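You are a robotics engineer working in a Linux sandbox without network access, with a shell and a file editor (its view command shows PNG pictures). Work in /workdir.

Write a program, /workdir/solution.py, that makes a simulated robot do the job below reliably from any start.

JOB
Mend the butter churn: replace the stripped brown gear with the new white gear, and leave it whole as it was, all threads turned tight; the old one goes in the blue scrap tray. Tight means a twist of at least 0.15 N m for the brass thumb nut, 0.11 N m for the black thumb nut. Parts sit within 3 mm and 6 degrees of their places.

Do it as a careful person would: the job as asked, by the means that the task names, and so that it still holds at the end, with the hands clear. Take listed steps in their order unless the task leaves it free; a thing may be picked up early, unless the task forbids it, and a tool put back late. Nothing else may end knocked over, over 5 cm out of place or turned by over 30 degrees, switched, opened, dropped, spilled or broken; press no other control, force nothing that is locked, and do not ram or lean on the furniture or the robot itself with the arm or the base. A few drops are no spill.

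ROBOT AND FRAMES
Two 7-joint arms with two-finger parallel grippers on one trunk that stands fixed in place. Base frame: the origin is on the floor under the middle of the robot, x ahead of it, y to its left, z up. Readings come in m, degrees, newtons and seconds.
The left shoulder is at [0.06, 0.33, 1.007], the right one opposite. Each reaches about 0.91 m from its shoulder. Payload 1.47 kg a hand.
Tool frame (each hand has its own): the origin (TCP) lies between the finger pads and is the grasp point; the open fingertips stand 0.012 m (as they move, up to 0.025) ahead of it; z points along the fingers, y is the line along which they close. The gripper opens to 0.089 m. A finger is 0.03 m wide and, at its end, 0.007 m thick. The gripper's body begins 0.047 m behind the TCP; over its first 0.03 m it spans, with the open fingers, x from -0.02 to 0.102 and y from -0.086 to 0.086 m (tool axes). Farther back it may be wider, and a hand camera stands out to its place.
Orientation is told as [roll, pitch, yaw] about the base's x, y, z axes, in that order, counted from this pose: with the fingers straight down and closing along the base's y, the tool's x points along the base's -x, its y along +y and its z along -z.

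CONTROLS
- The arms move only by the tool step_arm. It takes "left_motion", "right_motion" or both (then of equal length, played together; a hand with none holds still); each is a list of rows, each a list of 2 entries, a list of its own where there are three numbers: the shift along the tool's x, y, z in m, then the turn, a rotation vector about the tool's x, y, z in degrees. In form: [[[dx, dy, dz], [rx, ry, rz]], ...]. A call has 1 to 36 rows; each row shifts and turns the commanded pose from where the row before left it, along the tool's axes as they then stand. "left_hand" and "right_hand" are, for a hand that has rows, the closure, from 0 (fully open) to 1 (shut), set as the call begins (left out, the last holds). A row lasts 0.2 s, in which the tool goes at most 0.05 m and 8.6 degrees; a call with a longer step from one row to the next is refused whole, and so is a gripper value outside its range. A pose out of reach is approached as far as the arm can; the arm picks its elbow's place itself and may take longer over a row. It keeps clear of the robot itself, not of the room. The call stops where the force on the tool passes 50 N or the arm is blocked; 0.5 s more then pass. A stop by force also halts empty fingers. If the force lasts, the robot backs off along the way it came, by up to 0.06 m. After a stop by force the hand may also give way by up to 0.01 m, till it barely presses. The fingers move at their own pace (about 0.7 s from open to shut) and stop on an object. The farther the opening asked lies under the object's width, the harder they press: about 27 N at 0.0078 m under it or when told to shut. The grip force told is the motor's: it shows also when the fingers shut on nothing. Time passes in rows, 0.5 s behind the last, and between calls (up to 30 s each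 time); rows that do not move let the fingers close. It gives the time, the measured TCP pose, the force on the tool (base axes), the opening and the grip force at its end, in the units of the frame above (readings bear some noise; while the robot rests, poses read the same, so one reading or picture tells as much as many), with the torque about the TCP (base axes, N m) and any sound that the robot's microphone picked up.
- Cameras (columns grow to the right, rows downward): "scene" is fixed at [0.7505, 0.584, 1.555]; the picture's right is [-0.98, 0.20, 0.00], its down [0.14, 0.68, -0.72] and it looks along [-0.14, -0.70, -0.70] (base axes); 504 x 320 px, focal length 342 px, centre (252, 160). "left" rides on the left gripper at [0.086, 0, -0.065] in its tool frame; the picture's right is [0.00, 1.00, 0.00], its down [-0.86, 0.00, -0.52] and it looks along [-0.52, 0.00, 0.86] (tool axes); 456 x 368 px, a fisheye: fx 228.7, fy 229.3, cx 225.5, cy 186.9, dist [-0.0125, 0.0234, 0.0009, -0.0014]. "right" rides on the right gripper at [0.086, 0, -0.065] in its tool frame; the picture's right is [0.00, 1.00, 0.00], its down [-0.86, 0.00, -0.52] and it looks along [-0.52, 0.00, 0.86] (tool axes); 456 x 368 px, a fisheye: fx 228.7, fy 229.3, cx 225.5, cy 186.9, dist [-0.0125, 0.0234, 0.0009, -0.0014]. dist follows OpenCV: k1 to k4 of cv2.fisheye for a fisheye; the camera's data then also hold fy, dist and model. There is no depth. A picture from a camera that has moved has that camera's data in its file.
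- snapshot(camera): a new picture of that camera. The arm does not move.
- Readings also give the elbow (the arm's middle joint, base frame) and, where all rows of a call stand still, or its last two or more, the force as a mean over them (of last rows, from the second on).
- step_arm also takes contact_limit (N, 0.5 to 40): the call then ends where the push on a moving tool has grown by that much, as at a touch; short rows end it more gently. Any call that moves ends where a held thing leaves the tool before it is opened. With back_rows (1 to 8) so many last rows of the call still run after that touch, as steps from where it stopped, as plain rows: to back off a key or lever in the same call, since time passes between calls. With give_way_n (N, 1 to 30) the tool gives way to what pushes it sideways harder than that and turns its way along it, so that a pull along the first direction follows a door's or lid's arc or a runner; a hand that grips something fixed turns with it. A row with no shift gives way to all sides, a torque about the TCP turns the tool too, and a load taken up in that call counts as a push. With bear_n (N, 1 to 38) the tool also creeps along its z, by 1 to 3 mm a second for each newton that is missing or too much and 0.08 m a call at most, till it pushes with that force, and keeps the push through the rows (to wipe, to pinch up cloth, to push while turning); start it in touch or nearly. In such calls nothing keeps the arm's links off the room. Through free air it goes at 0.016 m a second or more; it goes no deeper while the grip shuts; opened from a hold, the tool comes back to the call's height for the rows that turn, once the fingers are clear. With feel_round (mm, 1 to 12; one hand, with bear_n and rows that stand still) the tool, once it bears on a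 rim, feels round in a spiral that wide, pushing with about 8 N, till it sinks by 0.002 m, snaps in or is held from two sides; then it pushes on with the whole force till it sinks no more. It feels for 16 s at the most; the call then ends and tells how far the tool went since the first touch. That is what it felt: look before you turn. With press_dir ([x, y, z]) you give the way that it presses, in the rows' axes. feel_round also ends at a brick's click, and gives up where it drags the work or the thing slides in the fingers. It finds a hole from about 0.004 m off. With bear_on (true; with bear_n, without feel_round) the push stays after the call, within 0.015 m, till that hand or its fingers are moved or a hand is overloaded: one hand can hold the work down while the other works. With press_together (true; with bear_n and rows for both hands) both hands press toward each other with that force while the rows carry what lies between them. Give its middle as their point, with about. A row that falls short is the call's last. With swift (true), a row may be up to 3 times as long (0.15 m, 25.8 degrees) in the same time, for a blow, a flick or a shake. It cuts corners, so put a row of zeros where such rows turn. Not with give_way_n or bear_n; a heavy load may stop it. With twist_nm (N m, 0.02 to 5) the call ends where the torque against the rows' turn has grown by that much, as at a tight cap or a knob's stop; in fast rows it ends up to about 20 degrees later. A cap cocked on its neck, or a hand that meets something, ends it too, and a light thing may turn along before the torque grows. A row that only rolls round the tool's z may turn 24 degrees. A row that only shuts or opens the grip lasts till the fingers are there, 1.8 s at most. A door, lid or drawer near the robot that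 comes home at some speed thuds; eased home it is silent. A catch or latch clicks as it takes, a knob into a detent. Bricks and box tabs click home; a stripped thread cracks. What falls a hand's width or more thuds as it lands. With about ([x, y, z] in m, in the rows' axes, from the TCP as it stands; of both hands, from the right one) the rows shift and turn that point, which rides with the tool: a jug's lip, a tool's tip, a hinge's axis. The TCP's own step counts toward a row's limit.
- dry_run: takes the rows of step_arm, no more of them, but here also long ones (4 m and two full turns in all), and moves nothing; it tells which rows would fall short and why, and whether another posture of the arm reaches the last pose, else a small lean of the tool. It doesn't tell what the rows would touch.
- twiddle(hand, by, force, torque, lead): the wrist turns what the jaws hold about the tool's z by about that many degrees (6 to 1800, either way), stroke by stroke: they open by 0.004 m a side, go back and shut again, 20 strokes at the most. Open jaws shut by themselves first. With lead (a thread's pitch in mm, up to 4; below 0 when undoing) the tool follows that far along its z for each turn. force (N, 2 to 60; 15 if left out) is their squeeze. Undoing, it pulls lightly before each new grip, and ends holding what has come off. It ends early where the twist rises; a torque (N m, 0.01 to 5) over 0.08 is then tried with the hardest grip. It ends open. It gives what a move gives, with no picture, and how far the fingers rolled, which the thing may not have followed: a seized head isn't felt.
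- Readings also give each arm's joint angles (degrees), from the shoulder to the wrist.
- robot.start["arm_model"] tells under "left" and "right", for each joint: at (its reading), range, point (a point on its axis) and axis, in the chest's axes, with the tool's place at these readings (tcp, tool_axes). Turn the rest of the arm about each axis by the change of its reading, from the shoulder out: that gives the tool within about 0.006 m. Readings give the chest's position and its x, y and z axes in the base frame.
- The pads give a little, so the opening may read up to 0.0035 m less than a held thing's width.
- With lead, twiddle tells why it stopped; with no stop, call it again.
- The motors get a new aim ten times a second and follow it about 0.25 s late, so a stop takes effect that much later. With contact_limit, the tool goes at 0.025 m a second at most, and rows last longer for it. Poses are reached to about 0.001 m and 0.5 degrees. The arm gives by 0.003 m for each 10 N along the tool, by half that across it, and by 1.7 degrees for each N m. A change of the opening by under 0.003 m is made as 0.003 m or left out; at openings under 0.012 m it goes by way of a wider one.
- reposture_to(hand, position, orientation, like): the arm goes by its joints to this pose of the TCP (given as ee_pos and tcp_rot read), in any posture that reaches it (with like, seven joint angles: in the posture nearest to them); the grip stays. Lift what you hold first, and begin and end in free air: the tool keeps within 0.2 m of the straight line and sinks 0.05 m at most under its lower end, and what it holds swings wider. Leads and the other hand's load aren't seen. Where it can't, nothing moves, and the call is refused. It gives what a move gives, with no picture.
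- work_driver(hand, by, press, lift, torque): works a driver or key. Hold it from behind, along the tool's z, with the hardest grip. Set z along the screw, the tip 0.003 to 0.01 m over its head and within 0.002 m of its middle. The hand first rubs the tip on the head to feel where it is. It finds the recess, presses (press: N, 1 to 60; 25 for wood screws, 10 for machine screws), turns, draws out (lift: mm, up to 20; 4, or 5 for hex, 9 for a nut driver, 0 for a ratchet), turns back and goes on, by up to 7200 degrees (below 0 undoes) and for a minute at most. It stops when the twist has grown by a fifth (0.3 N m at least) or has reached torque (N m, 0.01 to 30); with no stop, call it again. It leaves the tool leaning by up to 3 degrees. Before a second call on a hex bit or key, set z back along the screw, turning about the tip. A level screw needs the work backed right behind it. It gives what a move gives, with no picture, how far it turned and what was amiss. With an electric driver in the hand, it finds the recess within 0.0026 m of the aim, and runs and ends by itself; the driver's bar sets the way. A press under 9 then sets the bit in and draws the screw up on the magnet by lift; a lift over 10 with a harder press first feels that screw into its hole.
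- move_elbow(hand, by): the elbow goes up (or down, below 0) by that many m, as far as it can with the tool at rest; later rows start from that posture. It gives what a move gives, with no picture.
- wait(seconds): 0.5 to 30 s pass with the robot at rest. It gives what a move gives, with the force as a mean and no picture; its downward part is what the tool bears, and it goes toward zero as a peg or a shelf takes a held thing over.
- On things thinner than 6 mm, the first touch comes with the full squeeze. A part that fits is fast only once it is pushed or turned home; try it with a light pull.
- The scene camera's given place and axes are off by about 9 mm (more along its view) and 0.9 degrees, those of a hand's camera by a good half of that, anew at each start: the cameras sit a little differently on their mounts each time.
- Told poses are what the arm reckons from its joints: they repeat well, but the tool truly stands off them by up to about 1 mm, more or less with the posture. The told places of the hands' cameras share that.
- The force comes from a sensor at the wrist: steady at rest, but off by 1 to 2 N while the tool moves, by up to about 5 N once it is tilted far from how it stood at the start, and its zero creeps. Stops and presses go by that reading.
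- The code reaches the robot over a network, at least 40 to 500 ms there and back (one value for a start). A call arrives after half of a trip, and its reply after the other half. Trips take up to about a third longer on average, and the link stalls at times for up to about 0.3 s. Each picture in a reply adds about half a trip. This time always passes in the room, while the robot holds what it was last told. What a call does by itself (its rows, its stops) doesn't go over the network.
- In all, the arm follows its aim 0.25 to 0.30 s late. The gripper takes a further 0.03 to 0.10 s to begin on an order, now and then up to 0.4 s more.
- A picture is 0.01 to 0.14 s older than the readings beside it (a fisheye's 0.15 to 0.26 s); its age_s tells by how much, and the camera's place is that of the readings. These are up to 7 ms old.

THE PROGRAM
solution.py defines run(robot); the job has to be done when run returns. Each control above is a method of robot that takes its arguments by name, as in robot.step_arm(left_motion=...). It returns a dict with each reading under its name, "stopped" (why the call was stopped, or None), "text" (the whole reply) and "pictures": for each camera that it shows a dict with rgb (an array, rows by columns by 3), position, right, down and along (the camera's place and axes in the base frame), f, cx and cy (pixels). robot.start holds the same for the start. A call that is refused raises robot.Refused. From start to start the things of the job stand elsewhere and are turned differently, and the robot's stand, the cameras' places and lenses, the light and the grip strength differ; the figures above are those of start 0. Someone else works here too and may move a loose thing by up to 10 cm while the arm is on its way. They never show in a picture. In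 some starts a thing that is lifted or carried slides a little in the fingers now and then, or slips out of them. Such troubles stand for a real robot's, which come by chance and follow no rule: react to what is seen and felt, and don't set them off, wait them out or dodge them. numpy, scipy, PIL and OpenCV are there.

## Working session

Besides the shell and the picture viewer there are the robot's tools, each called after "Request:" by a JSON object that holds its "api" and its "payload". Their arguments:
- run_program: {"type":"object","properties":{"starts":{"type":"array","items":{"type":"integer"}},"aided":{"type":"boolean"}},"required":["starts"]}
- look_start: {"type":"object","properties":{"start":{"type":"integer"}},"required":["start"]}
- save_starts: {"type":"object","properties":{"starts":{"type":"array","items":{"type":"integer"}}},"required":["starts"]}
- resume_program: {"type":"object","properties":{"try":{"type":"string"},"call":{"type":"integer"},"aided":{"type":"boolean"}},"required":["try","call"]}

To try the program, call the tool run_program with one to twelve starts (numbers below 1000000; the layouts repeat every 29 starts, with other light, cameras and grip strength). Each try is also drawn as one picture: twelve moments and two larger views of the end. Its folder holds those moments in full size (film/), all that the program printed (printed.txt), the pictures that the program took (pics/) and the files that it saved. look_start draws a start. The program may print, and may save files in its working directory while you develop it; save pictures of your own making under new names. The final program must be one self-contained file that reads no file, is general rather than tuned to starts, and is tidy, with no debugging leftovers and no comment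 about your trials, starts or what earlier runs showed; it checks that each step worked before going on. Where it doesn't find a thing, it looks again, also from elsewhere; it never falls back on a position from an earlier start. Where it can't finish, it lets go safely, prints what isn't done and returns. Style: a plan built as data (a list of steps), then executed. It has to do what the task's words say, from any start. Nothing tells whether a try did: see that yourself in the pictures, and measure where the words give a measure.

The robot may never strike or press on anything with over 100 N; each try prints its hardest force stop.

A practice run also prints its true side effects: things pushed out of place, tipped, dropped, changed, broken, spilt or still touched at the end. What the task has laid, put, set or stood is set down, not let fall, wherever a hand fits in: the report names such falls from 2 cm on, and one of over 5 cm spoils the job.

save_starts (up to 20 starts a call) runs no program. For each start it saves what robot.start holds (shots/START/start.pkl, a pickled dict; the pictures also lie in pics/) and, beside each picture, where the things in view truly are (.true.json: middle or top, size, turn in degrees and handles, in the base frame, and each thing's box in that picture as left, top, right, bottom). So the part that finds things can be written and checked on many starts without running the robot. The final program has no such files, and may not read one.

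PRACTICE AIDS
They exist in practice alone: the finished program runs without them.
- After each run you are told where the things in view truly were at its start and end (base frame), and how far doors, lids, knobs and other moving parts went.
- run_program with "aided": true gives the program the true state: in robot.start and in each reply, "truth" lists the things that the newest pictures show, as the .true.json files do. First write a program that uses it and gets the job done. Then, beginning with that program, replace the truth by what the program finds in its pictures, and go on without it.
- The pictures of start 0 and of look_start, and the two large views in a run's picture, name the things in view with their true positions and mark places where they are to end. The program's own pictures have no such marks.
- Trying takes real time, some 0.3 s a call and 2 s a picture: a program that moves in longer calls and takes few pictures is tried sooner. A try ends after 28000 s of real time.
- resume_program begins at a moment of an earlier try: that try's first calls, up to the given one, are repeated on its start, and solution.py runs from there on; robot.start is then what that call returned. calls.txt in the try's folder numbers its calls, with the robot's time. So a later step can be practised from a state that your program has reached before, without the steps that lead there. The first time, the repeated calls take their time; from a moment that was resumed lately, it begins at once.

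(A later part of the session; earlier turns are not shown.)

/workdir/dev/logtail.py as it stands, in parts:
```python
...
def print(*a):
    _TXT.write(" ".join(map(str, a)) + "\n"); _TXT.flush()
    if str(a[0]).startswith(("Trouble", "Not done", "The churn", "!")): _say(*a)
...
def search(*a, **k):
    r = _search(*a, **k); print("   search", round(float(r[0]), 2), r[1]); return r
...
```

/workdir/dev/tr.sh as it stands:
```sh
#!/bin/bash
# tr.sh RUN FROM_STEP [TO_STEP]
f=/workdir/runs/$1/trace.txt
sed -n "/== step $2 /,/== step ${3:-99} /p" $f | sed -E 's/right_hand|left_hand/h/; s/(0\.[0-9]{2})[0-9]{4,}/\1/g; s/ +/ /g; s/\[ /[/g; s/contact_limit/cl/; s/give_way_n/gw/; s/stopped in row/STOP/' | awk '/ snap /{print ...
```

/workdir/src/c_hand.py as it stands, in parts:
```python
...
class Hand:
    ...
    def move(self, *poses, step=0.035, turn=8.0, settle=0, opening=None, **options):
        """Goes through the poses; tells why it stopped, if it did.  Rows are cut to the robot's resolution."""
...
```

```bash
cd /workdir; W=200 bash dev/tr.sh 031_start70 12 13 | head -50; echo; W=200 bash dev/tr.sh 031_start68 12 13 | tail -22; ls runs | tail -20;  W=200 bash dev/tr.sh 029_start60 12 13 | tail -8
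```

```text
== step 12 install ('crank',)
#312 t738 r locate>go>move 9r {} p[0.6069 -0.354 1.0417] r[0.1 0. 178.4] F[0.1 0.3 0.5] T[-0.04 0.02 0. ] w0.0 j3 0.4 
#313 snap 25 install>square_gear>locate>snap [buttec [0.697 -0.318 0.855] -98 0] [whiteg [0.689 -0.381 0.93] -12 0] [gearc [0.692 -0.357 0.917] -98 0] [churnc [0.582 -0.125 0.762] -160 0] [thumbn [0.6
 search 0.89 [0.694 -0.3502 0.7393 262.2659]
 fit 0.95 [0.6937 -0.3496 0.7393 262.0547] 
 note churn [0.6937 -0.3496 0.7393 262.0547]
#314 t741 r come_down>go>move 6r {'h': 0.47} p[0.6891 -0.3802 1.0011] r[0.1 -0.1 172.2] F[0.1 0.2 0.3] T[-0.04 0.02 0. ] w0.0468 j3 -1.0 
#315 t743 r square_gear>come_down>move 7r {'cl': 5} p[0.6892 -0.381 0.9714] r[0.1 -0.1 172.2] F[0.2 0.4 0.5] T[-0.06 0.03 0.01] w0.0468 j3 -1.0 
#316 t744 r install>square_gear>grip 1r {'h': 1.0} p[0.6892 -0.381 0.9713] r[0.1 -0.1 172.2] F[0.2 0.4 0.8] T[-0.07 0.05 0. ] w0.0144 j3 -1.0 
#317 t746 r square_gear>release>grip 1r {'h': 0.47} p[0.6892 -0.3809 0.9713] r[0.1 -0.1 172.2] F[0.3 0.3 0.5] T[-0.05 0.05 0. ] w0.0464 j3 -1.0 
#318 t747 r square_gear>release>move 1r {} p[0.689 -0.3811 1.0019] r[0.1 -0.1 172.2] F[0.1 0.6 0.9] T[-0.09 0.03 0. ] w0.0464 j3 -1.0 
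#319 t750 r locate>go>move 15r {} p[0.6844 -0.4225 1.0412] r[-0.2 -0.2 -97.9] F[0.4 0.5 0.7] T[-0.07 0.07 0. ] w0.0464 j3 12.1 
#320 snap 26 install>locate>snap [buttec [0.697 -0.318 0.855] -98 0] [whiteg [0.688 -0.381 0.93] -6 0] [gearc [0.692 -0.357 0.917] -98 0] [churnc [0.582 -0.125 0.762] -160 0] [thumbn [0.697 -0.319 0.9
 search 0.87 [0.6937 -0.3496 0.7393 262.0547]
 fit 1.0 [0.6941 -0.3495 0.7393 261.8436] 
 note churn [0.6941 -0.3495 0.7393 261.8436]
#321 t754 r locate>go>move 14r {} p[0.5202 -0.1449 0.8554] r[0.1 0.2 -160.6] F[0. 0.4 0.8] T[-0.06 0.01 0. ] w0.0464 j3 14.7 
#322 snap 27 install>pick>locate>snap [buttec [0.697 -0.318 0.855] -98 0] [whiteg [0.688 -0.381 0.93] -6 0] [gearc [0.692 -0.357 0.917] -98 0] [churnc [0.582 -0.125 0.762] -160 0] [thumbn [0.697 -0.31
 search 1.03 [0.6119 -0.1123 0.7393 202.5 ]
 fit 0.72 [0.6121 -0.1146 0.7393 199.6351] 
 note crank [0.6121 -0.1146 0.7393 199.6351]
#323 t757 r come_down>go>move 6r {'h': 0.36} p[0.6117 -0.1151 0.8221] r[0.1 0.1 -160.5] F[0.1 0.4 0.6] T[-0.06 0.02 0. ] w0.0564 j3 12.6 
#324 t760 r pick>come_down>move 12r {'cl': 5} p[0.6123 -0.1148 0.7677] r[0.1 0.2 -160.5] F[0.3 0.7 0.6] T[-0.1 0.05 0.01] w0.0564 j3 11.4 
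#325 t762 r pick>seize>grip 1r {'h': 1.0} p[0.6121 -0.1144 0.7675] r[0.1 -0.3 -160.5] F[0. 0.5 0.7] T[-0.09 0.01 0. ] w0.03 j3 11.4 
#326 t763 r install>pick>move 3r {} p[0.6118 -0.1143 0.7925] r[0.1 -0.2 -160.5] F[0.3 0.6 0. ] T[-0.08 0.03 0. ] w0.03 j3 11.9 
#327 t767 r insert>go>move 16r {} p[0.6902 -0.3808 1.0128] r[0.1 0.1 -98.1] F[-0.4 0.8 0.2] T[-0.1 -0.05 0. ] w0.03 j3 17.0 
#328 t770 r insert>feel>move 12r {'cl': 9} p[0.6906 -0.3805 0.9876] r[0.1 0.1 -98.1] F[0.1 0.9 0.6] T[-0.12 0.01 0.01] w0.03 j3 16.9 STOP 10 (right hand): the force on the tool changed by as mu
#329 t771 r install>insert>move 2r {} p[0.6904 -0.3803 1.0013] r[-0.3 0. -98.1] F[-0.1 1. -0.3] T[-0.13 0. 0. ] w0.03 j3 16.8 
#330 t772 r install>insert>move 3r {} p[0.6891 -0.3801 1.0017] r[-0.3 0. -98.1] F[0. 0.8 -0.2] T[-0.1 0.01 0. ] w0.03 j3 16.9 
#331 t774 r insert>feel>move 10r {'cl': 9} p[0.6893 -0.3798 0.9864] r[-0.2 -0.1 -98.1] F[-0.1 0.9 0.3] T[-0.11 0. 0.01] w0.03 j3 16.8 STOP 8 (right hand): the force on the tool changed by as muc
#332 t776 r install>insert>move 2r {} p[0.6894 -0.3801 1.0022] r[-0.2 0. -98.1] F[0.1 0.6 0. ] T[-0.07 0.02 0. ] w0.03 j3 16.8 
#333 t777 r install>insert>move 3r {} p[0.6891 -0.3814 1.0026] r[-0.1 0. -98.1] F[-0.1 0.8 0.1] T[-0.09 0. 0.01] w0.03 j3 16.8 
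#334 t779 r insert>feel>move 10r {'cl': 9} p[0.6888 -0.3814 0.9857] r[0.1 0. -98.1] F[-0.7 1. 0.3] T[-0.08 0.03 0. ] w0.03 j3 16.7 STOP 8 (right hand): the force on the tool changed by as muc
#335 t780 r install>insert>move 2r {} p[0.6892 -0.3819 1.0023] r[0.1 0. -98.1] F[-0.1 0.6 0.2] T[-0.07 -0.01 0.01] w0.03 j3 16.7 
#336 t781 r install>insert>move 3r {} p[0.6905 -0.379 1.0023] r[0.1 0. -98.1] F[0.2 0.6 0.1] T[-0.08 0.03 0. ] w0.03 j3 16.7 
#337 t784 r insert>feel>move 10r {'cl': 9} p[0.6912 -0.3791 0.9875] r[0.4 -0.1 -98.2] F[0.1 0.9 1. ] T[-0.1 0.05 0. ] w0.03 j3 16.6 STOP 8 (right hand): the force on the tool changed by as muc
#338 t784 r install>insert>move 2r {} p[0.6903 -0.3791 1.0016] r[-0.2 0.2 -98.2] F[0.4 0.6 -0.1] T[-0.07 0.06 0. ] w0.03 j3 16.6 
#339 t786 r install>insert>move 3r {} p[0.6905 -0.3823 1.0018] r[-0.2 0.1 -98.3] F[0.5 0.8 0. ] T[-0.1 0.08 0. ] w0.03 j3 16.5 
#340 t788 r insert>feel>move 10r {'cl': 9} p[0.6909 -0.3821 0.9873] r[0.1 0.1 -98.3] F[0. 1. 0.9] T[-0.1 0.02 0. ] w0.03 j3 16.5 STOP 8 (right hand): the force on the tool changed by as muc
#341 t789 r install>insert>move 2r {} p[0.6906 -0.3822 1.0019] r[0. 0.1 -98.3] F[0.5 0.9 0.1] T[-0.12 0.07 0. ] w0.03 j3 16.5 
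#342 t790 r install>insert>move 3r {} p[0.6879 -0.3803 1.002 ] r[0.1 0.1 -98.3] F[0.2 0.8 0.4] T[-0.09 0.04 0. ] w0.03 j3 16.6 
#343 t793 r insert>feel>move 10r {'cl': 9} p[0.6881 -0.3801 0.9692] r[0.2 0. -98.4] F[-1.4 0.6 5.8] T[-0.1 0.08 0. ] w0.03 j3 16.4 
#344 t796 r insert>feel>move 10r {'cl': 8} p[0.6879 -0.3801 1.0128] r[0. 0.1 -98.3] F[0.4 0.2 0.2] T[-0.02 0.05 0. ] w0.03 j3 16.4 
Trouble at 'fit the crank': the crank doesn't go on
== step 12 install ('crank',)
#345 t800 r put>go>move 14r {} p[0.6255 -0.1002 0.7951] r[-0.1 0. -160. ] F[-0.1 0.5 -0.1] T[-0.08 -0.02 0. ] w0.03 j3 10.7 
#346 t802 r put>feel>move 10r {'cl': 3} p[0.6254 -0.1001 0.7673] r[-0.1 0. -160. ] F[0.4 0.6 0.8] T[-0.09 0. 0. ] w0.03 j3 10.2 STOP 10 (right hand): the force on the tool changed by as mu
#347 t804 r put>release>grip 1r {'h': 0.36} p[0.6253 -0.1001 0.7673] r[-0.1 0. -160. ] F[0.1 0.5 0.4] T[-0.08 0.02 0.01] w0.056 j3 10.2 
#348 t805 r put>release>move 2r {} p[0.6247 -0.1004 0.8225] r[-0.1 0. -160. ] F[0.2 0.6 0.7] T[-0.1 0.04 0. ] w0.056 j3 11.0 
#349 t808 r locate>go>move 13r {} p[0.6071 -0.3535 1.0418] r[0.1 0.1 178.6] F[0.1 0.4 0.3] T[-0.06 0.02 0. ] w0.056 j3 2.2 

 fit 1.0 [0.6746 -0.1491 0.74 276.6993] 
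 note churn [0.6746 -0.1491 0.74 276.6993]
#323 t753 r locate>go>move 13r {} p[0.6296 -0.3446 0.8959] r[0.3 -0.1 -160.1] F[0. -0.2 -0.4] T[0.02 0.03 -0.01] w0.0464 j3 3.4 
#324 snap 27 install>pick>locate>snap [buttec [0.67 -0.117 0.855] -84 0] [whiteg [0.676 -0.181 0.93] -82 0] [gearc [0.675 -0.156 0.917] -83 0] [churnc [0.715 -0.35 0.762] -160 0] [thumbn [0.67 -0.119 
 search 1.03 [0.7448 -0.3398 0.74 202.5 ]
 fit 0.83 [0.745 -0.3408 0.74 199.8913] 
 note crank [0.745 -0.3408 0.74 199.8913]
#325 t756 r come_down>go>move 7r {'h': 0.36} p[0.7452 -0.3407 0.8237] r[-0.1 0. -160. ] F[0.3 -0.3 0. ] T[0.05 0.06 -0.02] w0.0564 j3 3.0 
#326 t759 r pick>come_down>move 13r {'cl': 5} p[0.7448 -0.3407 0.7678] r[-0.2 -0.1 -160.1] F[0.3 -0.1 0.1] T[0.01 0.07 -0.01] w0.0564 j3 2.8 
#327 t761 r pick>seize>grip 1r {'h': 1.0} p[0.7448 -0.3407 0.768 ] r[-0.1 0. -160.1] F[0.3 0. -0.1] T[-0.01 0.08 -0.01] w0.03 j3 2.8 
#328 t762 r install>pick>move 3r {} p[0.7448 -0.3406 0.7923] r[-0.2 0. -160.1] F[0.3 -0.3 -0.6] T[0.05 0.05 -0.02] w0.03 j3 2.9 
#329 t766 r insert>go>move 15r {} p[0.6785 -0.1807 1.0136] r[0. 0.2 -83.7] F[0.1 -0.2 -0.6] T[0.04 0.04 -0.01] w0.03 j3 18.6 
#330 t769 r insert>feel>move 12r {'cl': 9} p[0.6785 -0.1807 0.9887] r[0.4 0.2 -83.8] F[0.1 -0.1 0.1] T[0.03 0.07 -0.01] w0.03 j3 18.6 STOP 10 (right hand): the force on the tool changed by as mu
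#331 t770 r install>insert>move 2r {} p[0.6785 -0.1807 1.0028] r[-0.1 0. -83.8] F[-0.2 0. -1. ] T[0.01 0. -0.01] w0.03 j3 18.5 
#332 t771 r install>insert>move 3r {} p[0.678 -0.1797 1.003 ] r[-0.1 0. -83.8] F[0. -0.2 -0.7] T[0.04 0.03 -0.01] w0.03 j3 18.5 
#333 t773 r insert>feel>move 10r {'cl': 9} p[0.6781 -0.1793 0.9886] r[-0.1 0. -83.8] F[0.2 -0.2 -0.2] T[0.04 0.03 -0.01] w0.03 j3 18.5 STOP 8 (right hand): the force on the tool changed by as muc
#334 t774 r install>insert>move 2r {} p[0.6776 -0.1797 1.0029] r[-0.2 0. -83.8] F[0.1 -0.2 -0.6] T[0.04 0.05 -0.01] w0.03 j3 18.5 
#335 t775 r install>insert>move 3r {} p[0.6773 -0.1812 1.003 ] r[-0.1 0. -83.8] F[0. -0.4 -0.7] T[0.09 0.03 -0.01] w0.03 j3 18.5 
#336 t778 r insert>feel>move 10r {'cl': 9} p[0.677 -0.1812 0.9753] r[0.1 -0.1 -83.9] F[0.3 -0.5 -0.6] T[0.09 0.07 -0.01] w0.03 j3 18.4 STOP 10 (right hand): the force on the tool changed by as mu
#337 t780 r install>release>grip 1r {'h': 0.36} p[0.677 -0.1811 0.9758] r[0.1 -0.1 -83.3] F[0.1 0. -0.1] T[0. 0.05 -0.02] w0.056 j3 18.5 
#338 t781 r install>release>move 2r {} p[0.6768 -0.1812 1.0147] r[0.1 -0.1 -83.3] F[-0.1 0. -0.2] T[0.01 0.01 -0.01] w0.056 j3 18.5 
== step 13 install ('black nut',)
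027_start46
028_start60
028_start61
028_start62
028_start63
028_start64
028_start65
029_start60
029_start61
029_start62
029_start63
029_start64
029_start65
030_start62
031_start66
031_start67
031_start68
031_start69
031_start70
031_start71
#327 t757 r install>insert>move 3r {} p[0.696 -0.3697 1.001 ] r[0.1 0.1 -132.7] F[-0.2 -0.1 -0.9] T[0.02 -0.05 0.02] w0.03 j3 5.9 
#328 t759 r insert>feel>move 8r {'cl': 9} p[0.6963 -0.3697 0.9879] r[0.1 0.1 -132.7] F[-0.2 0. -0.5] T[0.02 -0.07 0.02] w0.03 j3 5.9 STOP 7 (right hand): the force on the tool changed by as muc
#329 t760 r install>insert>move 2r {} p[0.696 -0.3697 1.0008] r[0.1 0.1 -132.7] F[-0.2 -0.1 -1.1] T[0.02 -0.05 0. ] w0.03 j3 5.9 
#330 t761 r install>insert>move 3r {} p[0.6951 -0.369 1.0007] r[0.1 0.1 -132.7] F[0. 0. -0.9] T[0.01 -0.01 0.01] w0.03 j3 5.9 
#331 t763 r insert>feel>move 8r {'cl': 9} p[0.694 -0.3688 0.9703] r[0. 0.2 -132.7] F[-2.3 2. 0.2] T[0.04 -0.01 0.03] w0.03 j3 6.0 
#332 t764 r install>release>grip 1r {'h': 0.36} p[0.6943 -0.3698 0.9701] r[0. 0.2 -132.7] F[0. -0.3 -0.2] T[0.04 0.01 0.01] w0.056 j3 5.9 
#333 t765 r install>release>move 2r {} p[0.6942 -0.3696 1.0083] r[0. 0.1 -132.7] F[-0.3 -0.2 -0.7] T[0.02 -0.05 0.01] w0.056 j3 6.0 
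== step 13 install ('black nut',)
```

```bash
cd /workdir; cat > dev/inserts.py <<'EOF'
import sys,glob,re,numpy as np
np.set_printoptions(precision=1,suppress=True,linewidth=200)
rows={}
for d in sorted(sum((glob.glob('/workdir/runs/'+p) for p in sys.argv[1:]),[])):
    cur=None;tries=[]
    def flush():
        if tries:
            p=np.array(tries); yaw=np.radians(p[-1,3]); R=np.array([[np.cos(yaw),np.sin(yaw)],[-np.sin(yaw),np.cos(yaw)]])
            rows.setdefault(cur,[]).append(f"{d[-11:]} n={len(p)} yaw {p[-1,3]:.0f} base {(p[-1,:2]-p[0,:2])*1e3} hand {R@(p[-1,:2]-p[0,:2])*1e3} z {(p[:,2]-0.74)*1e3}")
        tries.clear()
    for l in open(d+'/trace.txt'):
        if l.startswith('== step'): flush(); cur=l.split("'")[1] if "'" in l else None
        m=re.search(r"insert>feel>move.*contact_limit': (3|9)\} p\[(.*?)\] r\[(.*?)\]",l)
        if m: tries.append([*map(float,m[2].split()),float(m[3].split()[2])])
    flush()
for k,v in rows.items(): print(k); print(*v,sep='\n')
EOF
python3 dev/inserts.py '029*' '031*'
```

```text
white gear
029_start60 n=1 yaw 176 base [0. 0.] hand [0. 0.] z [205.4]
029_start61 n=8 yaw -166 base [ 2.5 -1.6] hand [-2.   2.2] z [208.6 208.4 208.4 208.2 208.4 208.4 212.6 212.5]
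029_start61 n=8 yaw -166 base [1.6 0.1] hand [-1.6  0.3] z [210.4 213.9 213.6 213.8 213.5 272.7 213.7 273. ]
029_start62 n=1 yaw -176 base [0. 0.] hand [0. 0.] z [206.5]
029_start63 n=1 yaw -172 base [0. 0.] hand [0. 0.] z [205.4]
029_start64 n=1 yaw -174 base [0. 0.] hand [0. 0.] z [204.2]
029_start65 n=1 yaw -174 base [0. 0.] hand [0. 0.] z [205.6]
031_start66 n=1 yaw -164 base [0. 0.] hand [0. 0.] z [205.3]
031_start67 n=1 yaw -174 base [0. 0.] hand [0. 0.] z [206.]
031_start68 n=1 yaw -166 base [0. 0.] hand [0. 0.] z [206.]
031_start69 n=1 yaw -164 base [0. 0.] hand [0. 0.] z [205.9]
031_start70 n=1 yaw 175 base [0. 0.] hand [0. 0.] z [205.5]
031_start71 n=1 yaw -160 base [0. 0.] hand [0. 0.] z [204.8]
cover
029_start60 n=1 yaw -138 base [0. 0.] hand [0. 0.] z [195.5]
029_start62 n=1 yaw -88 base [0. 0.] hand [0. 0.] z [195.5]
029_start63 n=2 yaw -126 base [-0.8 -0.6] hand [ 1.  -0.3] z [221.5 194.8]
029_start64 n=1 yaw -87 base [0. 0.] hand [0. 0.] z [194.8]
029_start65 n=1 yaw -72 base [0. 0.] hand [0. 0.] z [195.6]
031_start66 n=1 yaw -48 base [0. 0.] hand [0. 0.] z [195.]
031_start67 n=1 yaw -102 base [0. 0.] hand [0. 0.] z [195.1]
031_start68 n=1 yaw -84 base [0. 0.] hand [0. 0.] z [195.9]
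031_start69 n=1 yaw -87 base [0. 0.] hand [0. 0.] z [195.2]
031_start70 n=1 yaw -98 base [0. 0.] hand [0. 0.] z [194.8]
031_start71 n=1 yaw -73 base [0. 0.] hand [0. 0.] z [194.6]
brass nut
029_start60 n=3 yaw -25 base [ 0.2 -2.3] hand [ 1.1 -2. ] z [218.9 218.9 214.6]
029_start62 n=2 yaw -15 base [ 1.  -1.3] hand [ 1.3 -1. ] z [219.5 216.2]
029_start63 n=9 yaw -12 base [-0.6 -2.7] hand [-0.  -2.8] z [219.2 219.2 218.6 219.2 218.8 219.1 219.2 219.  216.8]
029_start64 n=2 yaw -14 base [-0.8  0.6] hand [-0.9  0.4] z [216.8 214.1]
029_start65 n=2 yaw -14 base [ 1.3 -1.6] hand [ 1.6 -1.2] z [217.8 213.6]
031_start66 n=3 yaw -4 base [-0.3 -0.6] hand [-0.3 -0.6] z [217.4 217.5 214.7]
031_start67 n=16 yaw -14 base [ 1.9 -1.1] hand [ 2.1 -0.6] z [219.8 219.2 219.4 219.7 219.6 219.6 219.  218.5 219.7 219.6 217.5 219.6 218.  218.8 219.4 219.3]
031_start67 n=12 yaw -14 base [-2.5 -0.3] hand [-2.4 -0.9] z [218.9 218.2 217.8 219.  217.8 218.9 219.  218.7 218.9 217.8 218.9 214.8]
031_start68 n=5 yaw -6 base [-0.8 -1.5] hand [-0.7 -1.6] z [219.5 220.3 220.3 220.  215.9]
031_start69 n=6 yaw -2 base [-0.6 -0.7] hand [-0.6 -0.7] z [216.8 217.  218.2 218.1 216.8 213.9]
031_start70 n=7 yaw -24 base [-2.9  0.8] hand [-3.  -0.5] z [217.8 216.7 217.7 217.7 216.7 217.4 214.1]
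031_start71 n=5 yaw 0 base [-0.5 -0.9] hand [-0.5 -0.9] z [216.7 217.9 217.8 217.9 213.5]
crank
029_start60 n=2 yaw -133 base [-2.3  0.9] hand [ 0.9 -2.3] z [247.9 230.3]
029_start62 n=2 yaw -94 base [-1.1 -1.1] hand [ 1.2 -1. ] z [249.7 233.9]
029_start63 n=4 yaw -126 base [-1.2 -1.7] hand [2.1 0. ] z [248.3 246.7 247.8 230.4]
029_start64 n=1 yaw -87 base [0. 0.] hand [0. 0.] z [229.]
029_start65 n=1 yaw -73 base [0. 0.] hand [0. 0.] z [229.4]
031_start66 n=4 yaw -49 base [-0.4 -1.2] hand [ 0.6 -1.1] z [246.3 247.2 247.3 229.6]
031_start66 n=3 yaw -49 base [-1.7 -0.2] hand [-1.  -1.4] z [247.8 247.8 229.8]
031_start66 n=4 yaw -48 base [-1.3 -0.9] hand [-0.2 -1.6] z [247.3 247.5 247.6 229.6]
031_start66 n=2 yaw -49 base [-1.2  0.6] hand [-1.2 -0.5] z [247.7 229.7]
031_start67 n=2 yaw -107 base [-1.7  0.2] hand [ 0.3 -1.7] z [248.1 229.7]
031_start67 n=3 yaw -107 base [-0.9  0.5] hand [-0.2 -1. ] z [247.5 247.4 230.1]
031_start67 n=1 yaw -107 base [0. 0.] hand [0. 0.] z [229.9]
031_start67 n=1 yaw -107 base [0. 0.] hand [0. 0.] z [230.1]
031_start68 n=3 yaw -84 base [-1.5 -0.5] hand [ 0.3 -1.5] z [248.7 248.6 235.3]
031_start69 n=5 yaw -87 base [-0.3 -1.7] hand [ 1.7 -0.4] z [247.1 246.8 246.2 247.  229. ]
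031_start69 n=1 yaw -87 base [0. 0.] hand [0. 0.] z [229.2]
031_start69 n=5 yaw -87 base [-0.9 -0.3] hand [ 0.3 -0.9] z [245.5 247.  247.  245.5 229.2]
031_start69 n=4 yaw -87 base [-0.6 -0.3] hand [ 0.3 -0.6] z [245.9 246.2 246.8 229.2]
031_start70 n=6 yaw -98 base [-2.5  0.4] hand [-0.  -2.5] z [247.6 246.4 245.7 247.5 247.3 229.2]
031_start70 n=3 yaw -98 base [-0.8  1.5] hand [-1.4 -1. ] z [247.1 247.  229.1]
031_start70 n=3 yaw -98 base [-0.6  0.9] hand [-0.8 -0.7] z [246.2 247.3 229.1]
031_start70 n=2 yaw -98 base [0.2 0.7] hand [-0.7  0.1] z [246.5 229.4]
031_start71 n=2 yaw -73 base [ 0.4 -2.2] hand [ 2.2 -0.2] z [247.7 230. ]
031_start71 n=2 yaw -74 base [ 1.  -2.2] hand [2.4 0.3] z [247.  229.2]
031_start71 n=3 yaw -74 base [ 0.6 -2.8] hand [ 2.9 -0.2] z [247.2 247.  229.5]
031_start71 n=1 yaw -75 base [0. 0.] hand [0. 0.] z [229.]
black nut
029_start60 n=7 yaw -28 base [-1.9  0.5] hand [-1.9 -0.5] z [257.8 257.1 257.6 257.6 257.6 257.5 254.5]
029_start62 n=2 yaw -20 base [ 0.1 -1.9] hand [ 0.8 -1.7] z [258.  256.1]
029_start63 n=3 yaw -16 base [-1.5 -0.6] hand [-1.3 -1. ] z [256.9 256.2 254.2]
029_start64 n=1 yaw -19 base [0. 0.] hand [0. 0.] z [254.3]
029_start65 n=1 yaw -20 base [0. 0.] hand [0. 0.] z [254.7]
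031_start68 n=3 yaw -11 base [ 0.1 -1.1] hand [ 0.3 -1.1] z [256.  256.4 255.1]
```

```bash
cd /workdir; W=330 bash dev/tr.sh 031_start66 8 9 | head -40; echo; W=330 bash dev/tr.sh 031_start71 8 9 | head -40
```

```text
== step 8 install ('white gear',)
#194 t540 l locate>go>move 7r {} p[0.688 0.1213 0.865 ] r[0. 0.1 160. ] F[-0.6 -0.3 0.3] T[0.05 -0.09 0. ] w0.0468 j3 2.7 
#195 snap 18 hand_on>pick>locate>snap [buttec [0.64 -0.104 0.855] -49 0] [whiteg [0.768 0.092 0.77] 35 0] [gearc [0.596 0.096 0.745] -140 0] [churnc [0.7 -0.346 0.762] -170 0] [thumbn [0.581 -0.28 0.747] 51 0] [thumbn [0.625 -0.31 0.748] 148 0] [browng [0.768 0.219 0.774] 5 0] [scrapt [0.767 0.219 0.751] 175 0]
 search 0.96 [0.768 0.091 0.7396 0. ]
 fit 0.65 [0.7674 0.0913 0.7396 0. ] 
 note white gear [0.7674 0.0913 0.7396 0. ]
#196 t542 l come_down>go>move 6r {'h': 0.47} p[0.7528 0.0957 0.839 ] r[-0.1 16. 160. ] F[-0.2 0.2 0.2] T[-0.03 -0.01 0. ] w0.0468 j3 2.7 
#197 t546 l pick>come_down>move 13r {'cl': 5} p[0.7675 0.0914 0.7854] r[-0.1 16. 160. ] F[-0.2 -0.1 0.2] T[0.01 -0.01 0.02] w0.0468 j3 2.6 
#198 t548 l pick>seize>grip 1r {'h': 1.0} p[0.7674 0.0913 0.7856] r[-0.1 16. 160. ] F[-0.2 -0.1 0.4] T[0. -0.01 0.02] w0.0201 j3 2.6 
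#199 t549 l hand_on>pick>move 3r {} p[0.767 0.0913 0.8112] r[-0.1 16. 160. ] F[0. 0.1 -0.1] T[-0.02 0.02 0. ] w0.0201 j3 2.7 
#200 t552 l put>go>move 6r {} p[0.6551 0.0352 0.8252] r[0.2 15.7 129.9] F[0.2 0.1 -0.2] T[-0.02 0.04 0. ] w0.0201 j3 14.9 
#201 t555 l put>feel>move 13r {'cl': 3} p[0.6556 0.0349 0.7854] r[0. 15.9 129.9] F[-0.6 0.7 1. ] T[-0.05 -0.03 0.01] w0.0201 j3 14.1 STOP 13 (left hand): the force on the tool changed by as muc
#202 t556 l put>release>grip 1r {'h': 0.47} p[0.6556 0.0349 0.7854] r[0. 15.9 129.9] F[-0.5 0.5 0.4] T[-0.06 -0.04 0.01] w0.0468 j3 14.1 
#203 t558 l put>release>move 2r {} p[0.6449 0.0464 0.838 ] r[0. 16. 129.9] F[0.3 -0.1 0.3] T[0.01 0.06 0. ] w0.0468 j3 15.7 
#204 t562 l go>go>move 15r {} p[0.3901 0.2805 1.1274] r[0. -0.1 179.8] F[-0.3 -0.1 0.1] T[0. -0.03 0.01] w0.0471 j3 7.2 
#205 t565 r locate>go>move 11r {} p[0.602 -0.1505 1.0268] r[-0.1 0. -164.3] F[0.4 0.5 -0.5] T[-0.08 0.06 0.02] w0.0459 j3 10.5 
#206 snap 19 install>locate>snap [buttec [0.64 -0.104 0.855] -49 0] [whiteg [0.655 0.035 0.77] 5 0] [gearc [0.596 0.096 0.745] -140 0] [churnc [0.7 -0.346 0.762] -170 0] [thumbn [0.581 -0.28 0.747] 51 0] [thumbn [0.625 -0.31 0.748] 148 0] [browng [0.768 0.219 0.774] 5 0]
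 search 0.82 [0.661 -0.1276 0.7396 311.2637]
 fit 1.0 [0.6606 -0.1273 0.7396 311.2405] 
 note churn [0.6606 -0.1273 0.7396 311.2405]
#207 t569 r locate>go>move 11r {} p[0.6435 0.0012 0.8627] r[0.2 0. -110. ] F[0.7 0.5 -0.3] T[-0.07 0.11 0.02] w0.0459 j3 18.3 
#208 snap 20 install>pick>locate>snap [buttec [0.64 -0.104 0.855] -49 0] [whiteg [0.695 0.112 0.77] 6 0] [gearc [0.596 0.096 0.745] -140 0] [churnc [0.7 -0.346 0.762] -170 0] [thumbn [0.581 -0.28 0.747] 51 0] [thumbn [0.625 -0.31 0.748] 148 0] [browng [0.768 0.219 0.774] 5 0] [scrapt [0.767 0.219 0.751] 175 0]
 search 0.88 [0.6916 0.1029 0.7396 0. ]
 fit 0.43 [0.6922 0.1058 0.7396 0. ] 
 note white gear [0.6922 0.1058 0.7396 0. ]
#209 t572 r locate>go>move 5r {} p[0.647 0.0494 0.864 ] r[0.2 0. -110.1] F[0.6 0.2 -0.5] T[-0.01 0.1 0.01] w0.0459 j3 17.5 
#210 snap 21 install>pick>locate>snap [buttec [0.64 -0.104 0.855] -49 0] [whiteg [0.695 0.112 0.77] 6 0] [gearc [0.596 0.096 0.745] -140 0] [churnc [0.7 -0.346 0.762] -170 0] [thumbn [0.581 -0.28 0.747] 51 0] [thumbn [0.625 -0.31 0.748] 148 0] [browng [0.768 0.219 0.774] 5 0] [scrapt [0.767 0.219 0.751] 175 0]
 search 0.97 [0.6962 0.1118 0.7396 0. ]
 fit 0.52 [0.6961 0.1125 0.7396 0. ] 
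 note white gear [0.6961 0.1125 0.7396 0. ]
Trouble at 'fit the white gear': the right hand can't get at the white gear
== step 8 install ('white gear',)
#211 t577 r go>go>move 16r {} p[0.3896 -0.2796 1.1274] r[0.2 0.1 180. ] F[0.9 -0.2 -0.4] T[0.04 0.12 0.02] w0.0459 j3 5.9 
#212 t581 l locate>go>move 14r {} p[0.6154 0.14 0.8645] r[-0.1 0.2 159.8] F[0. -0.1 0.6] T[0.01 0.02 0.01] w0.0471 j3 13.9 
#213 snap 22 hand_on>pick>locate>snap [buttec [0.64 -0.104 0.855] -49 0] [whiteg [0.695 0.112 0.77] 6 0] [gearc [0.596 0.096 0.745] -140 0] [churnc [0.7 -0.346 0.762] -170 0] [thumbn [0.581 -0.28 0.747] 51 0] [thumbn [0.625 -0.31 0.748] 148 0] [browng [0.768 0.219 0.774] 5 0] [scrapt [0.767 0.219 0.751] 175 0]
 search 0.97 [0.6941 0.1125 0.7396 0. ]
 fit 0.6 [0.6938 0.1117 0.7396 0. ] 
 note white gear [0.6938 0.1117 0.7396 0. ]
#214 t584 l come_down>go>move 6r {'h': 0.47} p[0.6936 0.112 0.8406] r[-0.1 -0.1 159.9] F[0. -0.2 0.2] T[0.02 0.01 0. ] w0.0468 j3 12.1 
#215 t587 l pick>come_down>move 13r {'cl': 5} p[0.6937 0.112 0.7851] r[-0.1 -0.1 159.9] F[-0.2 0.2 0.3] T[-0.03 -0.02 0. ] w0.0468 j3 11.3 

== step 8 install ('white gear',)
#186 t487 l go>go>move 17r {} p[0.3907 0.2807 1.1267] r[0. -0.2 179.9] F[0. -0.1 -0.6] T[0. -0.01 0. ] w0.0466 j3 -35.1 
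#187 t490 r locate>go>move 11r {} p[0.5898 -0.1176 1.0256] r[0. 0. -159.9] F[-0.2 -0.4 0. ] T[0.04 -0.04 -0.01] w0.0462 j3 5.4 
#188 snap 18 install>locate>snap [buttec [0.659 -0.047 0.855] -72 0] [whiteg [0.623 -0.21 0.77] -142 0] [gearc [0.717 -0.416 0.745] 170 0] [churnc [0.58 -0.395 0.762] 171 0] [thumbn [0.73 -0.28 0.747] 135 0] [thumbn [0.685 -0.326 0.748] 119 0] [browng [0.812 0.169 0.774] 6 0]
 search 0.81 [0.6681 -0.0778 0.7393 287.3465]
 fit 1.0 [0.6681 -0.0779 0.7393 287.3078] 
 note churn [0.6681 -0.0779 0.7393 287.3078]
#189 t494 r locate>go>move 13r {} p[0.5478 -0.1623 0.8635] r[0.2 0.1 120.1] F[-0.2 -0.3 0. ] T[0.04 -0.03 -0.01] w0.0462 j3 -4.0 
#190 snap 19 install>pick>locate>snap [buttec [0.659 -0.047 0.855] -72 0] [whiteg [0.623 -0.21 0.77] -142 0] [gearc [0.717 -0.416 0.745] 170 0] [churnc [0.58 -0.395 0.762] 171 0] [thumbn [0.73 -0.28 0.747] 135 0] [thumbn [0.685 -0.326 0.748] 119 0] [browng [0.812 0.169 0.774] 6 0] [scrapt [0.812 0.171 0.751] -108 0]
 search 0.98 [0.622 -0.21 0.7393 0. ]
 fit 0.63 [0.6232 -0.2094 0.7393 0. ] 
 note white gear [0.6232 -0.2094 0.7393 0. ]
#191 t497 r come_down>go>move 7r {'h': 0.47} p[0.6231 -0.2105 0.8395] r[0.3 0. 120.2] F[-0.3 -0.3 0.3] T[0.04 -0.04 -0.01] w0.0462 j3 -5.6 
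#192 t500 r pick>come_down>move 12r {'cl': 5} p[0.6238 -0.2097 0.7846] r[-0.2 -0.1 120.1] F[0. -0.3 0.1] T[0.03 -0.01 -0.01] w0.0462 j3 -5.1 
#193 t502 r pick>seize>grip 1r {'h': 1.0} p[0.6239 -0.2097 0.7848] r[-0.2 -0.1 120.1] F[-0.1 -0.3 0.2] T[0.04 -0.02 -0.01] w0.0 j3 -5.1 
#194 t503 r seize>release>grip 1r {'h': 0.47} p[0.6239 -0.2097 0.7848] r[-0.2 -0.1 120.1] F[0. -0.3 0.1] T[0.03 -0.01 -0.01] w0.0462 j3 -5.1 
#195 t505 r seize>release>move 1r {} p[0.6238 -0.21 0.8153] r[-0.2 0. 120.2] F[-0.2 -0.4 0.2] T[0.06 -0.03 -0.01] w0.0462 j3 -5.4 
Trouble at 'fit the white gear': the right hand has missed the white gear
== step 8 install ('white gear',)
#196 t508 r locate>go>move 15r {} p[0.5904 -0.1175 1.027 ] r[0. 0.4 -160.3] F[-0.1 -0.3 0.1] T[0.04 -0.03 -0.01] w0.0462 j3 7.1 
#197 snap 20 install>locate>snap [buttec [0.659 -0.047 0.855] -72 0] [whiteg [0.573 -0.236 0.77] -148 0] [gearc [0.717 -0.416 0.745] 170 0] [churnc [0.58 -0.395 0.762] 171 0] [thumbn [0.73 -0.28 0.747] 135 0] [thumbn [0.685 -0.326 0.748] 119 0] [browng [0.812 0.169 0.774] 6 0]
 search 0.81 [0.6681 -0.0779 0.7393 287.3078]
 fit 1.0 [0.6681 -0.0777 0.7393 287.3547] 
 note churn [0.6681 -0.0777 0.7393 287.3547]
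#198 t512 r locate>go>move 13r {} p[0.5509 -0.1607 0.864 ] r[0.1 0.1 120. ] F[-0.1 -0.3 0. ] T[0.05 -0.01 0. ] w0.0462 j3 -2.5 
#199 snap 21 install>pick>locate>snap [buttec [0.659 -0.047 0.855] -72 0] [whiteg [0.573 -0.236 0.77] -148 0] [gearc [0.717 -0.416 0.745] 170 0] [churnc [0.58 -0.395 0.762] 171 0] [thumbn [0.73 -0.28 0.747] 135 0] [thumbn [0.685 -0.326 0.748] 119 0] [browng [0.812 0.169 0.774] 6 0] [scrapt [0.812 0.171 0.751] -108 0]
 search 0.98 [0.5732 -0.2354 0.7393 0. ]
 fit 0.6 [0.5723 -0.2355 0.7393 0. ] 
 note white gear [0.5723 -0.2355 0.7393 0. ]
#200 t514 r locate>go>move 4r {} p[0.539 -0.178 0.8641] r[0.1 0.1 120. ] F[0. -0.3 0. ] T[0.04 0. 0. ] w0.0462 j3 -3.0 
#201 snap 22 install>pick>locate>snap [buttec [0.659 -0.047 0.855] -72 0] [whiteg [0.573 -0.236 0.77] -148 0] [gearc [0.717 -0.416 0.745] 170 0] [churnc [0.58 -0.395 0.762] 171 0] [thumbn [0.73 -0.28 0.747] 135 0] [thumbn [0.685 -0.326 0.748] 119 0] [browng [0.812 0.169 0.774] 6 0]
 search 0.99 [0.5723 -0.2355 0.7393 0. ]
 fit 0.64 [0.5726 -0.2353 0.7393 0. ] 
 note white gear [0.5726 -0.2353 0.7393 0. ]
#202 t518 r come_down>go>move 12r {'h': 0.47} p[0.5731 -0.2351 0.8405] r[0.2 0. -170.2] F[-0.2 -0.4 0.1] T[0.05 -0.02 0. ] w0.0462 j3 3.4 
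#203 t522 r pick>come_down>move 13r {'cl': 5} p[0.5723 -0.2357 0.7849] r[0.2 0. -170.2] F[-0.3 -0.3 0. ] T[0.03 -0.05 0. ] w0.0462 j3 3.1 
#204 t523 r pick>seize>grip 1r {'h': 1.0} p[0.5722 -0.2356 0.785 ] r[0.2 0. -170.2] F[-0.3 -0.2 0.1] T[0.03 -0.04 0. ] w0.0189 j3 3.1 
#205 t524 r install>pick>move 3r {} p[0.5726 -0.2357 0.8098] r[0.1 0. -170.2] F[0. -0.4 -0.3] T[0.04 0. -0.01] w0.0189 j3 3.3 
#206 t528 r insert>go>move 13r {} p[0.6761 -0.1083 1.0316] r[-0.1 0.2 -159.9] F[-0.3 -0.2 -0.3] T[0.02 -0.05 0. ] w0.0189 j3 7.2 
#207 t534 r insert>feel>move 24r {'cl': 9} p[0.6773 -0.1084 0.9448] r[-0.1 0.2 -160. ] F[0.1 -0.6 0.6] T[0.04 -0.03 0. ] w0.0189 j3 7.2 STOP 24 (right hand): the force on the tool changed by as mu
```

```bash
cd /workdir; W=330 bash dev/tr.sh 031_start67 11 12 | grep -v "insert>move" | cut -c1-330 | head -62
```

```text
== step 11 install ('brass nut',)
#232 t539 r locate>go>move 7r {} p[0.6465 -0.2961 1.0416] r[0.2 0. -123.8] F[0. 1. 0.7] T[-0.14 0.01 -0.01] w0.0836 j3 9.8 
#233 snap 23 install>locate>snap [buttec [0.69 -0.202 0.855] -102 0] [whiteg [0.677 -0.265 0.93] -123 0] [gearc [0.683 -0.241 0.917] -102 0] [churnc [0.714 -0.395 0.762] 171 0] [thumbn [0.594 -0.354 0.747] -24 0] [thumbn [0.69 -0.446 0.748] 133 0] [browng [0.712 0.286 0.774] -49 0]
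 search 0.79 [0.6848 -0.2341 0.7399 257.8922]
 fit 1.0 [0.6855 -0.2338 0.7399 257.737 ] 
 note churn [0.6855 -0.2338 0.7399 257.737 ]
#234 t544 r locate>go>move 19r {} p[0.5325 -0.2912 0.8424] r[0. -0.2 110.3] F[0.1 0.7 1.1] T[-0.1 0.01 -0.01] w0.0836 j3 -2.4 
#235 snap 24 install>pick>locate>snap [buttec [0.69 -0.202 0.855] -102 0] [whiteg [0.677 -0.265 0.93] -123 0] [gearc [0.683 -0.241 0.917] -102 0] [churnc [0.714 -0.395 0.762] 171 0] [thumbn [0.594 -0.354 0.747] -24 0] [thumbn [0.69 -0.446 0.748] 133 0] [browng [0.712 0.286 0.774] -49 0]
 search 0.97 [0.595 -0.3549 0.7399 0. ]
 fit 0.6 [0.5959 -0.3543 0.7399 0. ] 
 note brass nut [0.5959 -0.3543 0.7399 0. ]
#236 t547 r come_down>go>move 7r {'h': 0.43} p[0.5959 -0.3547 0.7978] r[0.1 0. 110. ] F[-0.2 0.7 0.8] T[-0.1 -0.02 -0.01] w0.0496 j3 -4.6 
#237 t549 r pick>come_down>move 7r {'cl': 5} p[0.5956 -0.3548 0.7684] r[0.1 0.1 110. ] F[0. 1. 0.8] T[-0.13 0. -0.01] w0.0496 j3 -4.4 
#238 t550 r pick>seize>grip 1r {'h': 1.0} p[0.5957 -0.3548 0.7685] r[0.1 0.1 110. ] F[-0.1 0.9 0.9] T[-0.14 0. -0.01] w0.0235 j3 -4.4 
#239 t551 r pick>centre>grip 1r {'h': 0.59} p[0.5957 -0.3548 0.7685] r[0.1 0.1 110. ] F[-0.1 0.9 0.7] T[-0.13 -0.01 -0.01] w0.036 j3 -4.4 
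#240 t552 r pick>centre>roll 3r {} p[0.5958 -0.3548 0.7688] r[0.1 -0.1 170.2] F[0.2 0.9 1. ] T[-0.13 0.03 -0.01] w0.036 j3 6.8 
#241 t553 r centre>seize>grip 1r {'h': 1.0} p[0.5958 -0.3547 0.7687] r[0. -0.2 170. ] F[0.1 1.2 0.8] T[-0.14 0.04 -0.01] w0.0241 j3 6.8 
#242 t554 r install>pick>move 3r {} p[0.5961 -0.3543 0.7928] r[0. -0.2 170. ] F[0. 0.7 0.3] T[-0.1 0. -0.01] w0.0241 j3 7.1 
#243 t562 r insert>go>move 32r {} p[0.6923 -0.203 0.9757] r[-0.2 -0.1 -13.8] F[0. 0.7 0.4] T[-0.1 0.01 -0.01] w0.0241 j3 33.0 
#244 t565 r insert>feel>move 17r {'cl': 3} p[0.6926 -0.2026 0.9598] r[-0.2 -0.1 -13.8] F[0.2 0.9 1.4] T[-0.1 0. -0.01] w0.0241 j3 32.9 STOP 11 (right hand): the force on the tool changed by as mu
#247 t568 r insert>feel>move 11r {'cl': 3} p[0.6913 -0.203 0.9592] r[-0.3 0. -13.8] F[-0.8 0.5 0.9] T[-0.13 0.01 -0.01] w0.0241 j3 32.9 STOP 5 (right hand): the force on the tool changed by as muc
#250 t572 r insert>feel>move 11r {'cl': 3} p[0.6923 -0.2012 0.9594] r[-0.2 -0.1 -13.8] F[0.1 0.4 1.3] T[-0.07 0.02 -0.01] w0.0241 j3 32.8 STOP 6 (right hand): the force on the tool changed by as muc
#253 t576 r insert>feel>move 11r {'cl': 3} p[0.6926 -0.2036 0.9597] r[-0.1 0.1 -13.5] F[-0.4 0.7 1.2] T[-0.11 -0.03 -0.01] w0.0241 j3 32.8 STOP 5 (right hand): the force on the tool changed by as muc
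#256 t580 r insert>feel>move 11r {'cl': 3} p[0.6938 -0.2023 0.9596] r[-0.1 0.1 -13.5] F[-0.3 0.9 1.4] T[-0.12 -0.01 -0.01] w0.0241 j3 32.7 STOP 5 (right hand): the force on the tool changed by as muc
#259 t584 r insert>feel>move 11r {'cl': 3} p[0.6937 -0.2034 0.9596] r[-0.1 0.1 -13.5] F[-0.2 0.6 1.3] T[-0.1 -0.01 -0.01] w0.0241 j3 32.7 STOP 5 (right hand): the force on the tool changed by as muc
#262 t587 r insert>feel>move 11r {'cl': 3} p[0.691 -0.2025 0.959 ] r[-0.1 0.1 -13.5] F[-0.4 0.2 0.8] T[-0.1 0.06 -0.01] w0.0241 j3 32.8 STOP 6 (right hand): the force on the tool changed by as muc
#265 t591 r insert>feel>move 11r {'cl': 3} p[0.6911 -0.2039 0.9585] r[-0.1 0.2 -13.5] F[-0.7 0.9 0.7] T[-0.11 0.05 -0.01] w0.0241 j3 32.7 STOP 6 (right hand): the force on the tool changed by as muc
#268 t595 r insert>feel>move 11r {'cl': 3} p[0.6937 -0.2044 0.9597] r[0.3 -0.2 -13.6] F[0. 0.7 1.3] T[-0.13 0.03 -0.02] w0.0241 j3 32.7 STOP 6 (right hand): the force on the tool changed by as muc
#271 t598 r insert>feel>move 11r {'cl': 3} p[0.6926 -0.2047 0.9596] r[-0.1 0.1 -13.6] F[0.1 0.9 1.3] T[-0.13 0.01 -0.01] w0.0241 j3 32.6 STOP 5 (right hand): the force on the tool changed by as muc
#274 t602 r insert>feel>move 11r {'cl': 3} p[0.6903 -0.2035 0.9575] r[-0.1 0.1 -13.6] F[-1.1 0.3 0.2] T[-0.12 -0.01 -0.02] w0.0241 j3 32.6 STOP 6 (right hand): the force on the tool changed by as muc
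#277 t606 r insert>feel>move 11r {'cl': 3} p[0.6942 -0.2026 0.9596] r[-0.1 0.1 -13.6] F[0. 0.6 1.4] T[-0.13 0.01 -0.02] w0.0241 j3 32.4 STOP 6 (right hand): the force on the tool changed by as muc
#280 t610 r insert>feel>move 11r {'cl': 3} p[0.6903 -0.2033 0.958 ] r[-0.1 0.1 -13.6] F[-0.5 0.1 0.9] T[-0.12 0.02 -0.01] w0.0241 j3 32.5 STOP 6 (right hand): the force on the tool changed by as muc
#283 t614 r insert>feel>move 11r {'cl': 3} p[0.6916 -0.2037 0.9588] r[-0.1 0.1 -13.6] F[-0.8 0.8 1.1] T[-0.11 0.03 -0.01] w0.0241 j3 32.4 STOP 6 (right hand): the force on the tool changed by as muc
#286 t618 r insert>feel>move 11r {'cl': 3} p[0.6928 -0.2012 0.9594] r[-0.1 0.1 -13.6] F[0. 0.8 1.1] T[-0.13 -0.01 -0.01] w0.0241 j3 32.3 STOP 6 (right hand): the force on the tool changed by as muc
#289 t621 r insert>feel>move 11r {'cl': 3} p[0.6945 -0.2037 0.9593] r[-0.1 0.1 -13.6] F[0.3 0.8 1.3] T[-0.09 0.01 -0.01] w0.0241 j3 32.2 STOP 6 (right hand): the force on the tool changed by as muc
#292 t624 r insert>feel>move 3r {'cl': 8} p[0.6907 -0.2014 0.9758] r[0. 0.1 -13.6] F[-0.1 0.7 0.2] T[-0.1 -0.02 -0.02] w0.0241 j3 32.4 
Trouble at 'screw on the brass nut': the brass nut doesn't go on
== step 11 install ('brass nut',)
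#293 t633 r put>go>move 32r {} p[0.597 -0.3494 0.9236] r[-0.3 -0.1 118. ] F[0.3 0.6 0.3] T[-0.09 0.03 -0.02] w0.0241 j3 0.7 
#294 t634 r put>go>move 5r {} p[0.5956 -0.3549 0.7965] r[-0.4 -0.1 110. ] F[-0.1 0.6 0.8] T[-0.09 -0.01 -0.01] w0.0241 j3 -0.7 
#295 t637 r put>feel>move 10r {'cl': 3} p[0.5955 -0.3549 0.7687] r[-0.2 -0.1 110. ] F[-0.1 0.9 1.2] T[-0.12 -0.01 -0.01] w0.0241 j3 1.0 STOP 10 (right hand): the force on the tool changed by as mu
#296 t638 r put>release>grip 1r {'h': 0.43} p[0.5955 -0.3549 0.7687] r[-0.2 -0.1 110. ] F[-0.1 0.7 1.2] T[-0.11 -0.01 -0.01] w0.05 j3 1.0 
#297 t639 r put>release>move 1r {} p[0.5945 -0.354 0.7984] r[-0.2 -0.1 110. ] F[-0.2 0.6 0.7] T[-0.09 -0.02 -0.02] w0.05 j3 0.9 
#298 t643 r locate>go>move 20r {} p[0.6471 -0.2958 1.0419] r[0. 0. -123.7] F[-0.4 0.7 0.9] T[-0.11 -0.06 -0.02] w0.05 j3 17.1 
#299 snap 25 install>locate>snap [buttec [0.69 -0.202 0.855] -102 0] [whiteg [0.677 -0.265 0.93] -123 0] [gearc [0.683 -0.241 0.917] -102 0] [churnc [0.714 -0.395 0.762] 171 0] [thumbn [0.595 -0.354 0.747] -84 0] [thumbn [0.69 -0.446 0.748] 133 0] [browng [0.712 0.286 0.774] -49 0]
 search 0.79 [0.6855 -0.2338 0.7399 257.737 ]
 fit 1.0 [0.6854 -0.2341 0.7399 257.6604] 
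 note churn [0.6854 -0.2341 0.7399 257.6604]
#300 t648 r locate>go>move 19r {} p[0.5331 -0.2903 0.8419] r[-0.2 0. 109.9] F[0. 1. 1.] T[-0.14 0.01 -0.02] w0.05 j3 3.8 
#301 snap 26 install>pick>locate>snap [buttec [0.69 -0.202 0.855] -102 0] [whiteg [0.677 -0.265 0.93] -123 0] [gearc [0.683 -0.241 0.917] -102 0] [churnc [0.714 -0.395 0.762] 171 0] [thumbn [0.595 -0.354 0.747] -84 0] [thumbn [0.69 -0.446 0.748] 133 0] [browng [0.712 0.286 0.774] -49 0]
 search 0.96 [0.5955 -0.3549 0.7399 0. ]
 fit 0.6 [0.5969 -0.3539 0.7399 0. ] 
 note brass nut [0.5969 -0.3539 0.7399 0. ]
#302 t650 r come_down>go>move 7r {'h': 0.43} p[0.5971 -0.3537 0.7979] r[-0.1 0. 110. ] F[-0.1 0.8 0.9] T[-0.12 -0.03 -0.02] w0.05 j3 3.1 
#303 t653 r pick>come_down>move 8r {'cl': 5} p[0.5969 -0.3538 0.7681] r[-0.2 0. 110. ] F[0. 0.9 1. ] T[-0.13 0.01 -0.02] w0.05 j3 2.8 
#304 t654 r pick>seize>grip 1r {'h': 1.0} p[0.5968 -0.3537 0.7681] r[-0.2 0. 110. ] F[0. 0.6 1.2] T[-0.1 0.01 -0.02] w0.0241 j3 2.8 
#305 t655 r install>pick>move 3r {} p[0.5964 -0.3536 0.7932] r[-0.2 0. 110. ] F[-0.3 0.9 0.3] T[-0.12 -0.04 -0.02] w0.0241 j3 2.8 
#306 t662 r insert>go>move 32r {} p[0.6498 -0.2213 1.0325] r[0. 0. -29.6] F[-0.2 0.7 0.5] T[-0.11 -0.04 -0.01] w0.0241 j3 34.7 
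#307 t664 r insert>go>move 7r {} p[0.6929 -0.2037 0.9752] r[0. 0. -13.5] F[-0.2 0.5 0.7] T[-0.08 -0.03 -0.02] w0.0241 j3 34.4 
#308 t667 r insert>feel>move 17r {'cl': 3} p[0.6927 -0.2031 0.9589] r[0. 0. -13.7] F[-0.4 0.7 1.7] T[-0.14 -0.04 -0.02] w0.0241 j3 34.2 STOP 11 (right hand): the force on the tool changed by as mu
#311 t671 r insert>feel>move 11r {'cl': 3} p[0.6913 -0.2031 0.9582] r[0. 0.1 -13.7] F[-0.7 0.6 1. ] T[-0.13 -0.01 -0.02] w0.0241 j3 34.2 STOP 6 (right hand): the force on the tool changed by as muc
#314 t675 r insert>feel>move 11r {'cl': 3} p[0.6916 -0.2036 0.9578] r[0. 0.1 -13.7] F[-0.9 0.6 1.3] T[-0.1 -0.01 -0.01] w0.0241 j3 34.2 STOP 6 (right hand): the force on the tool changed by as muc
```

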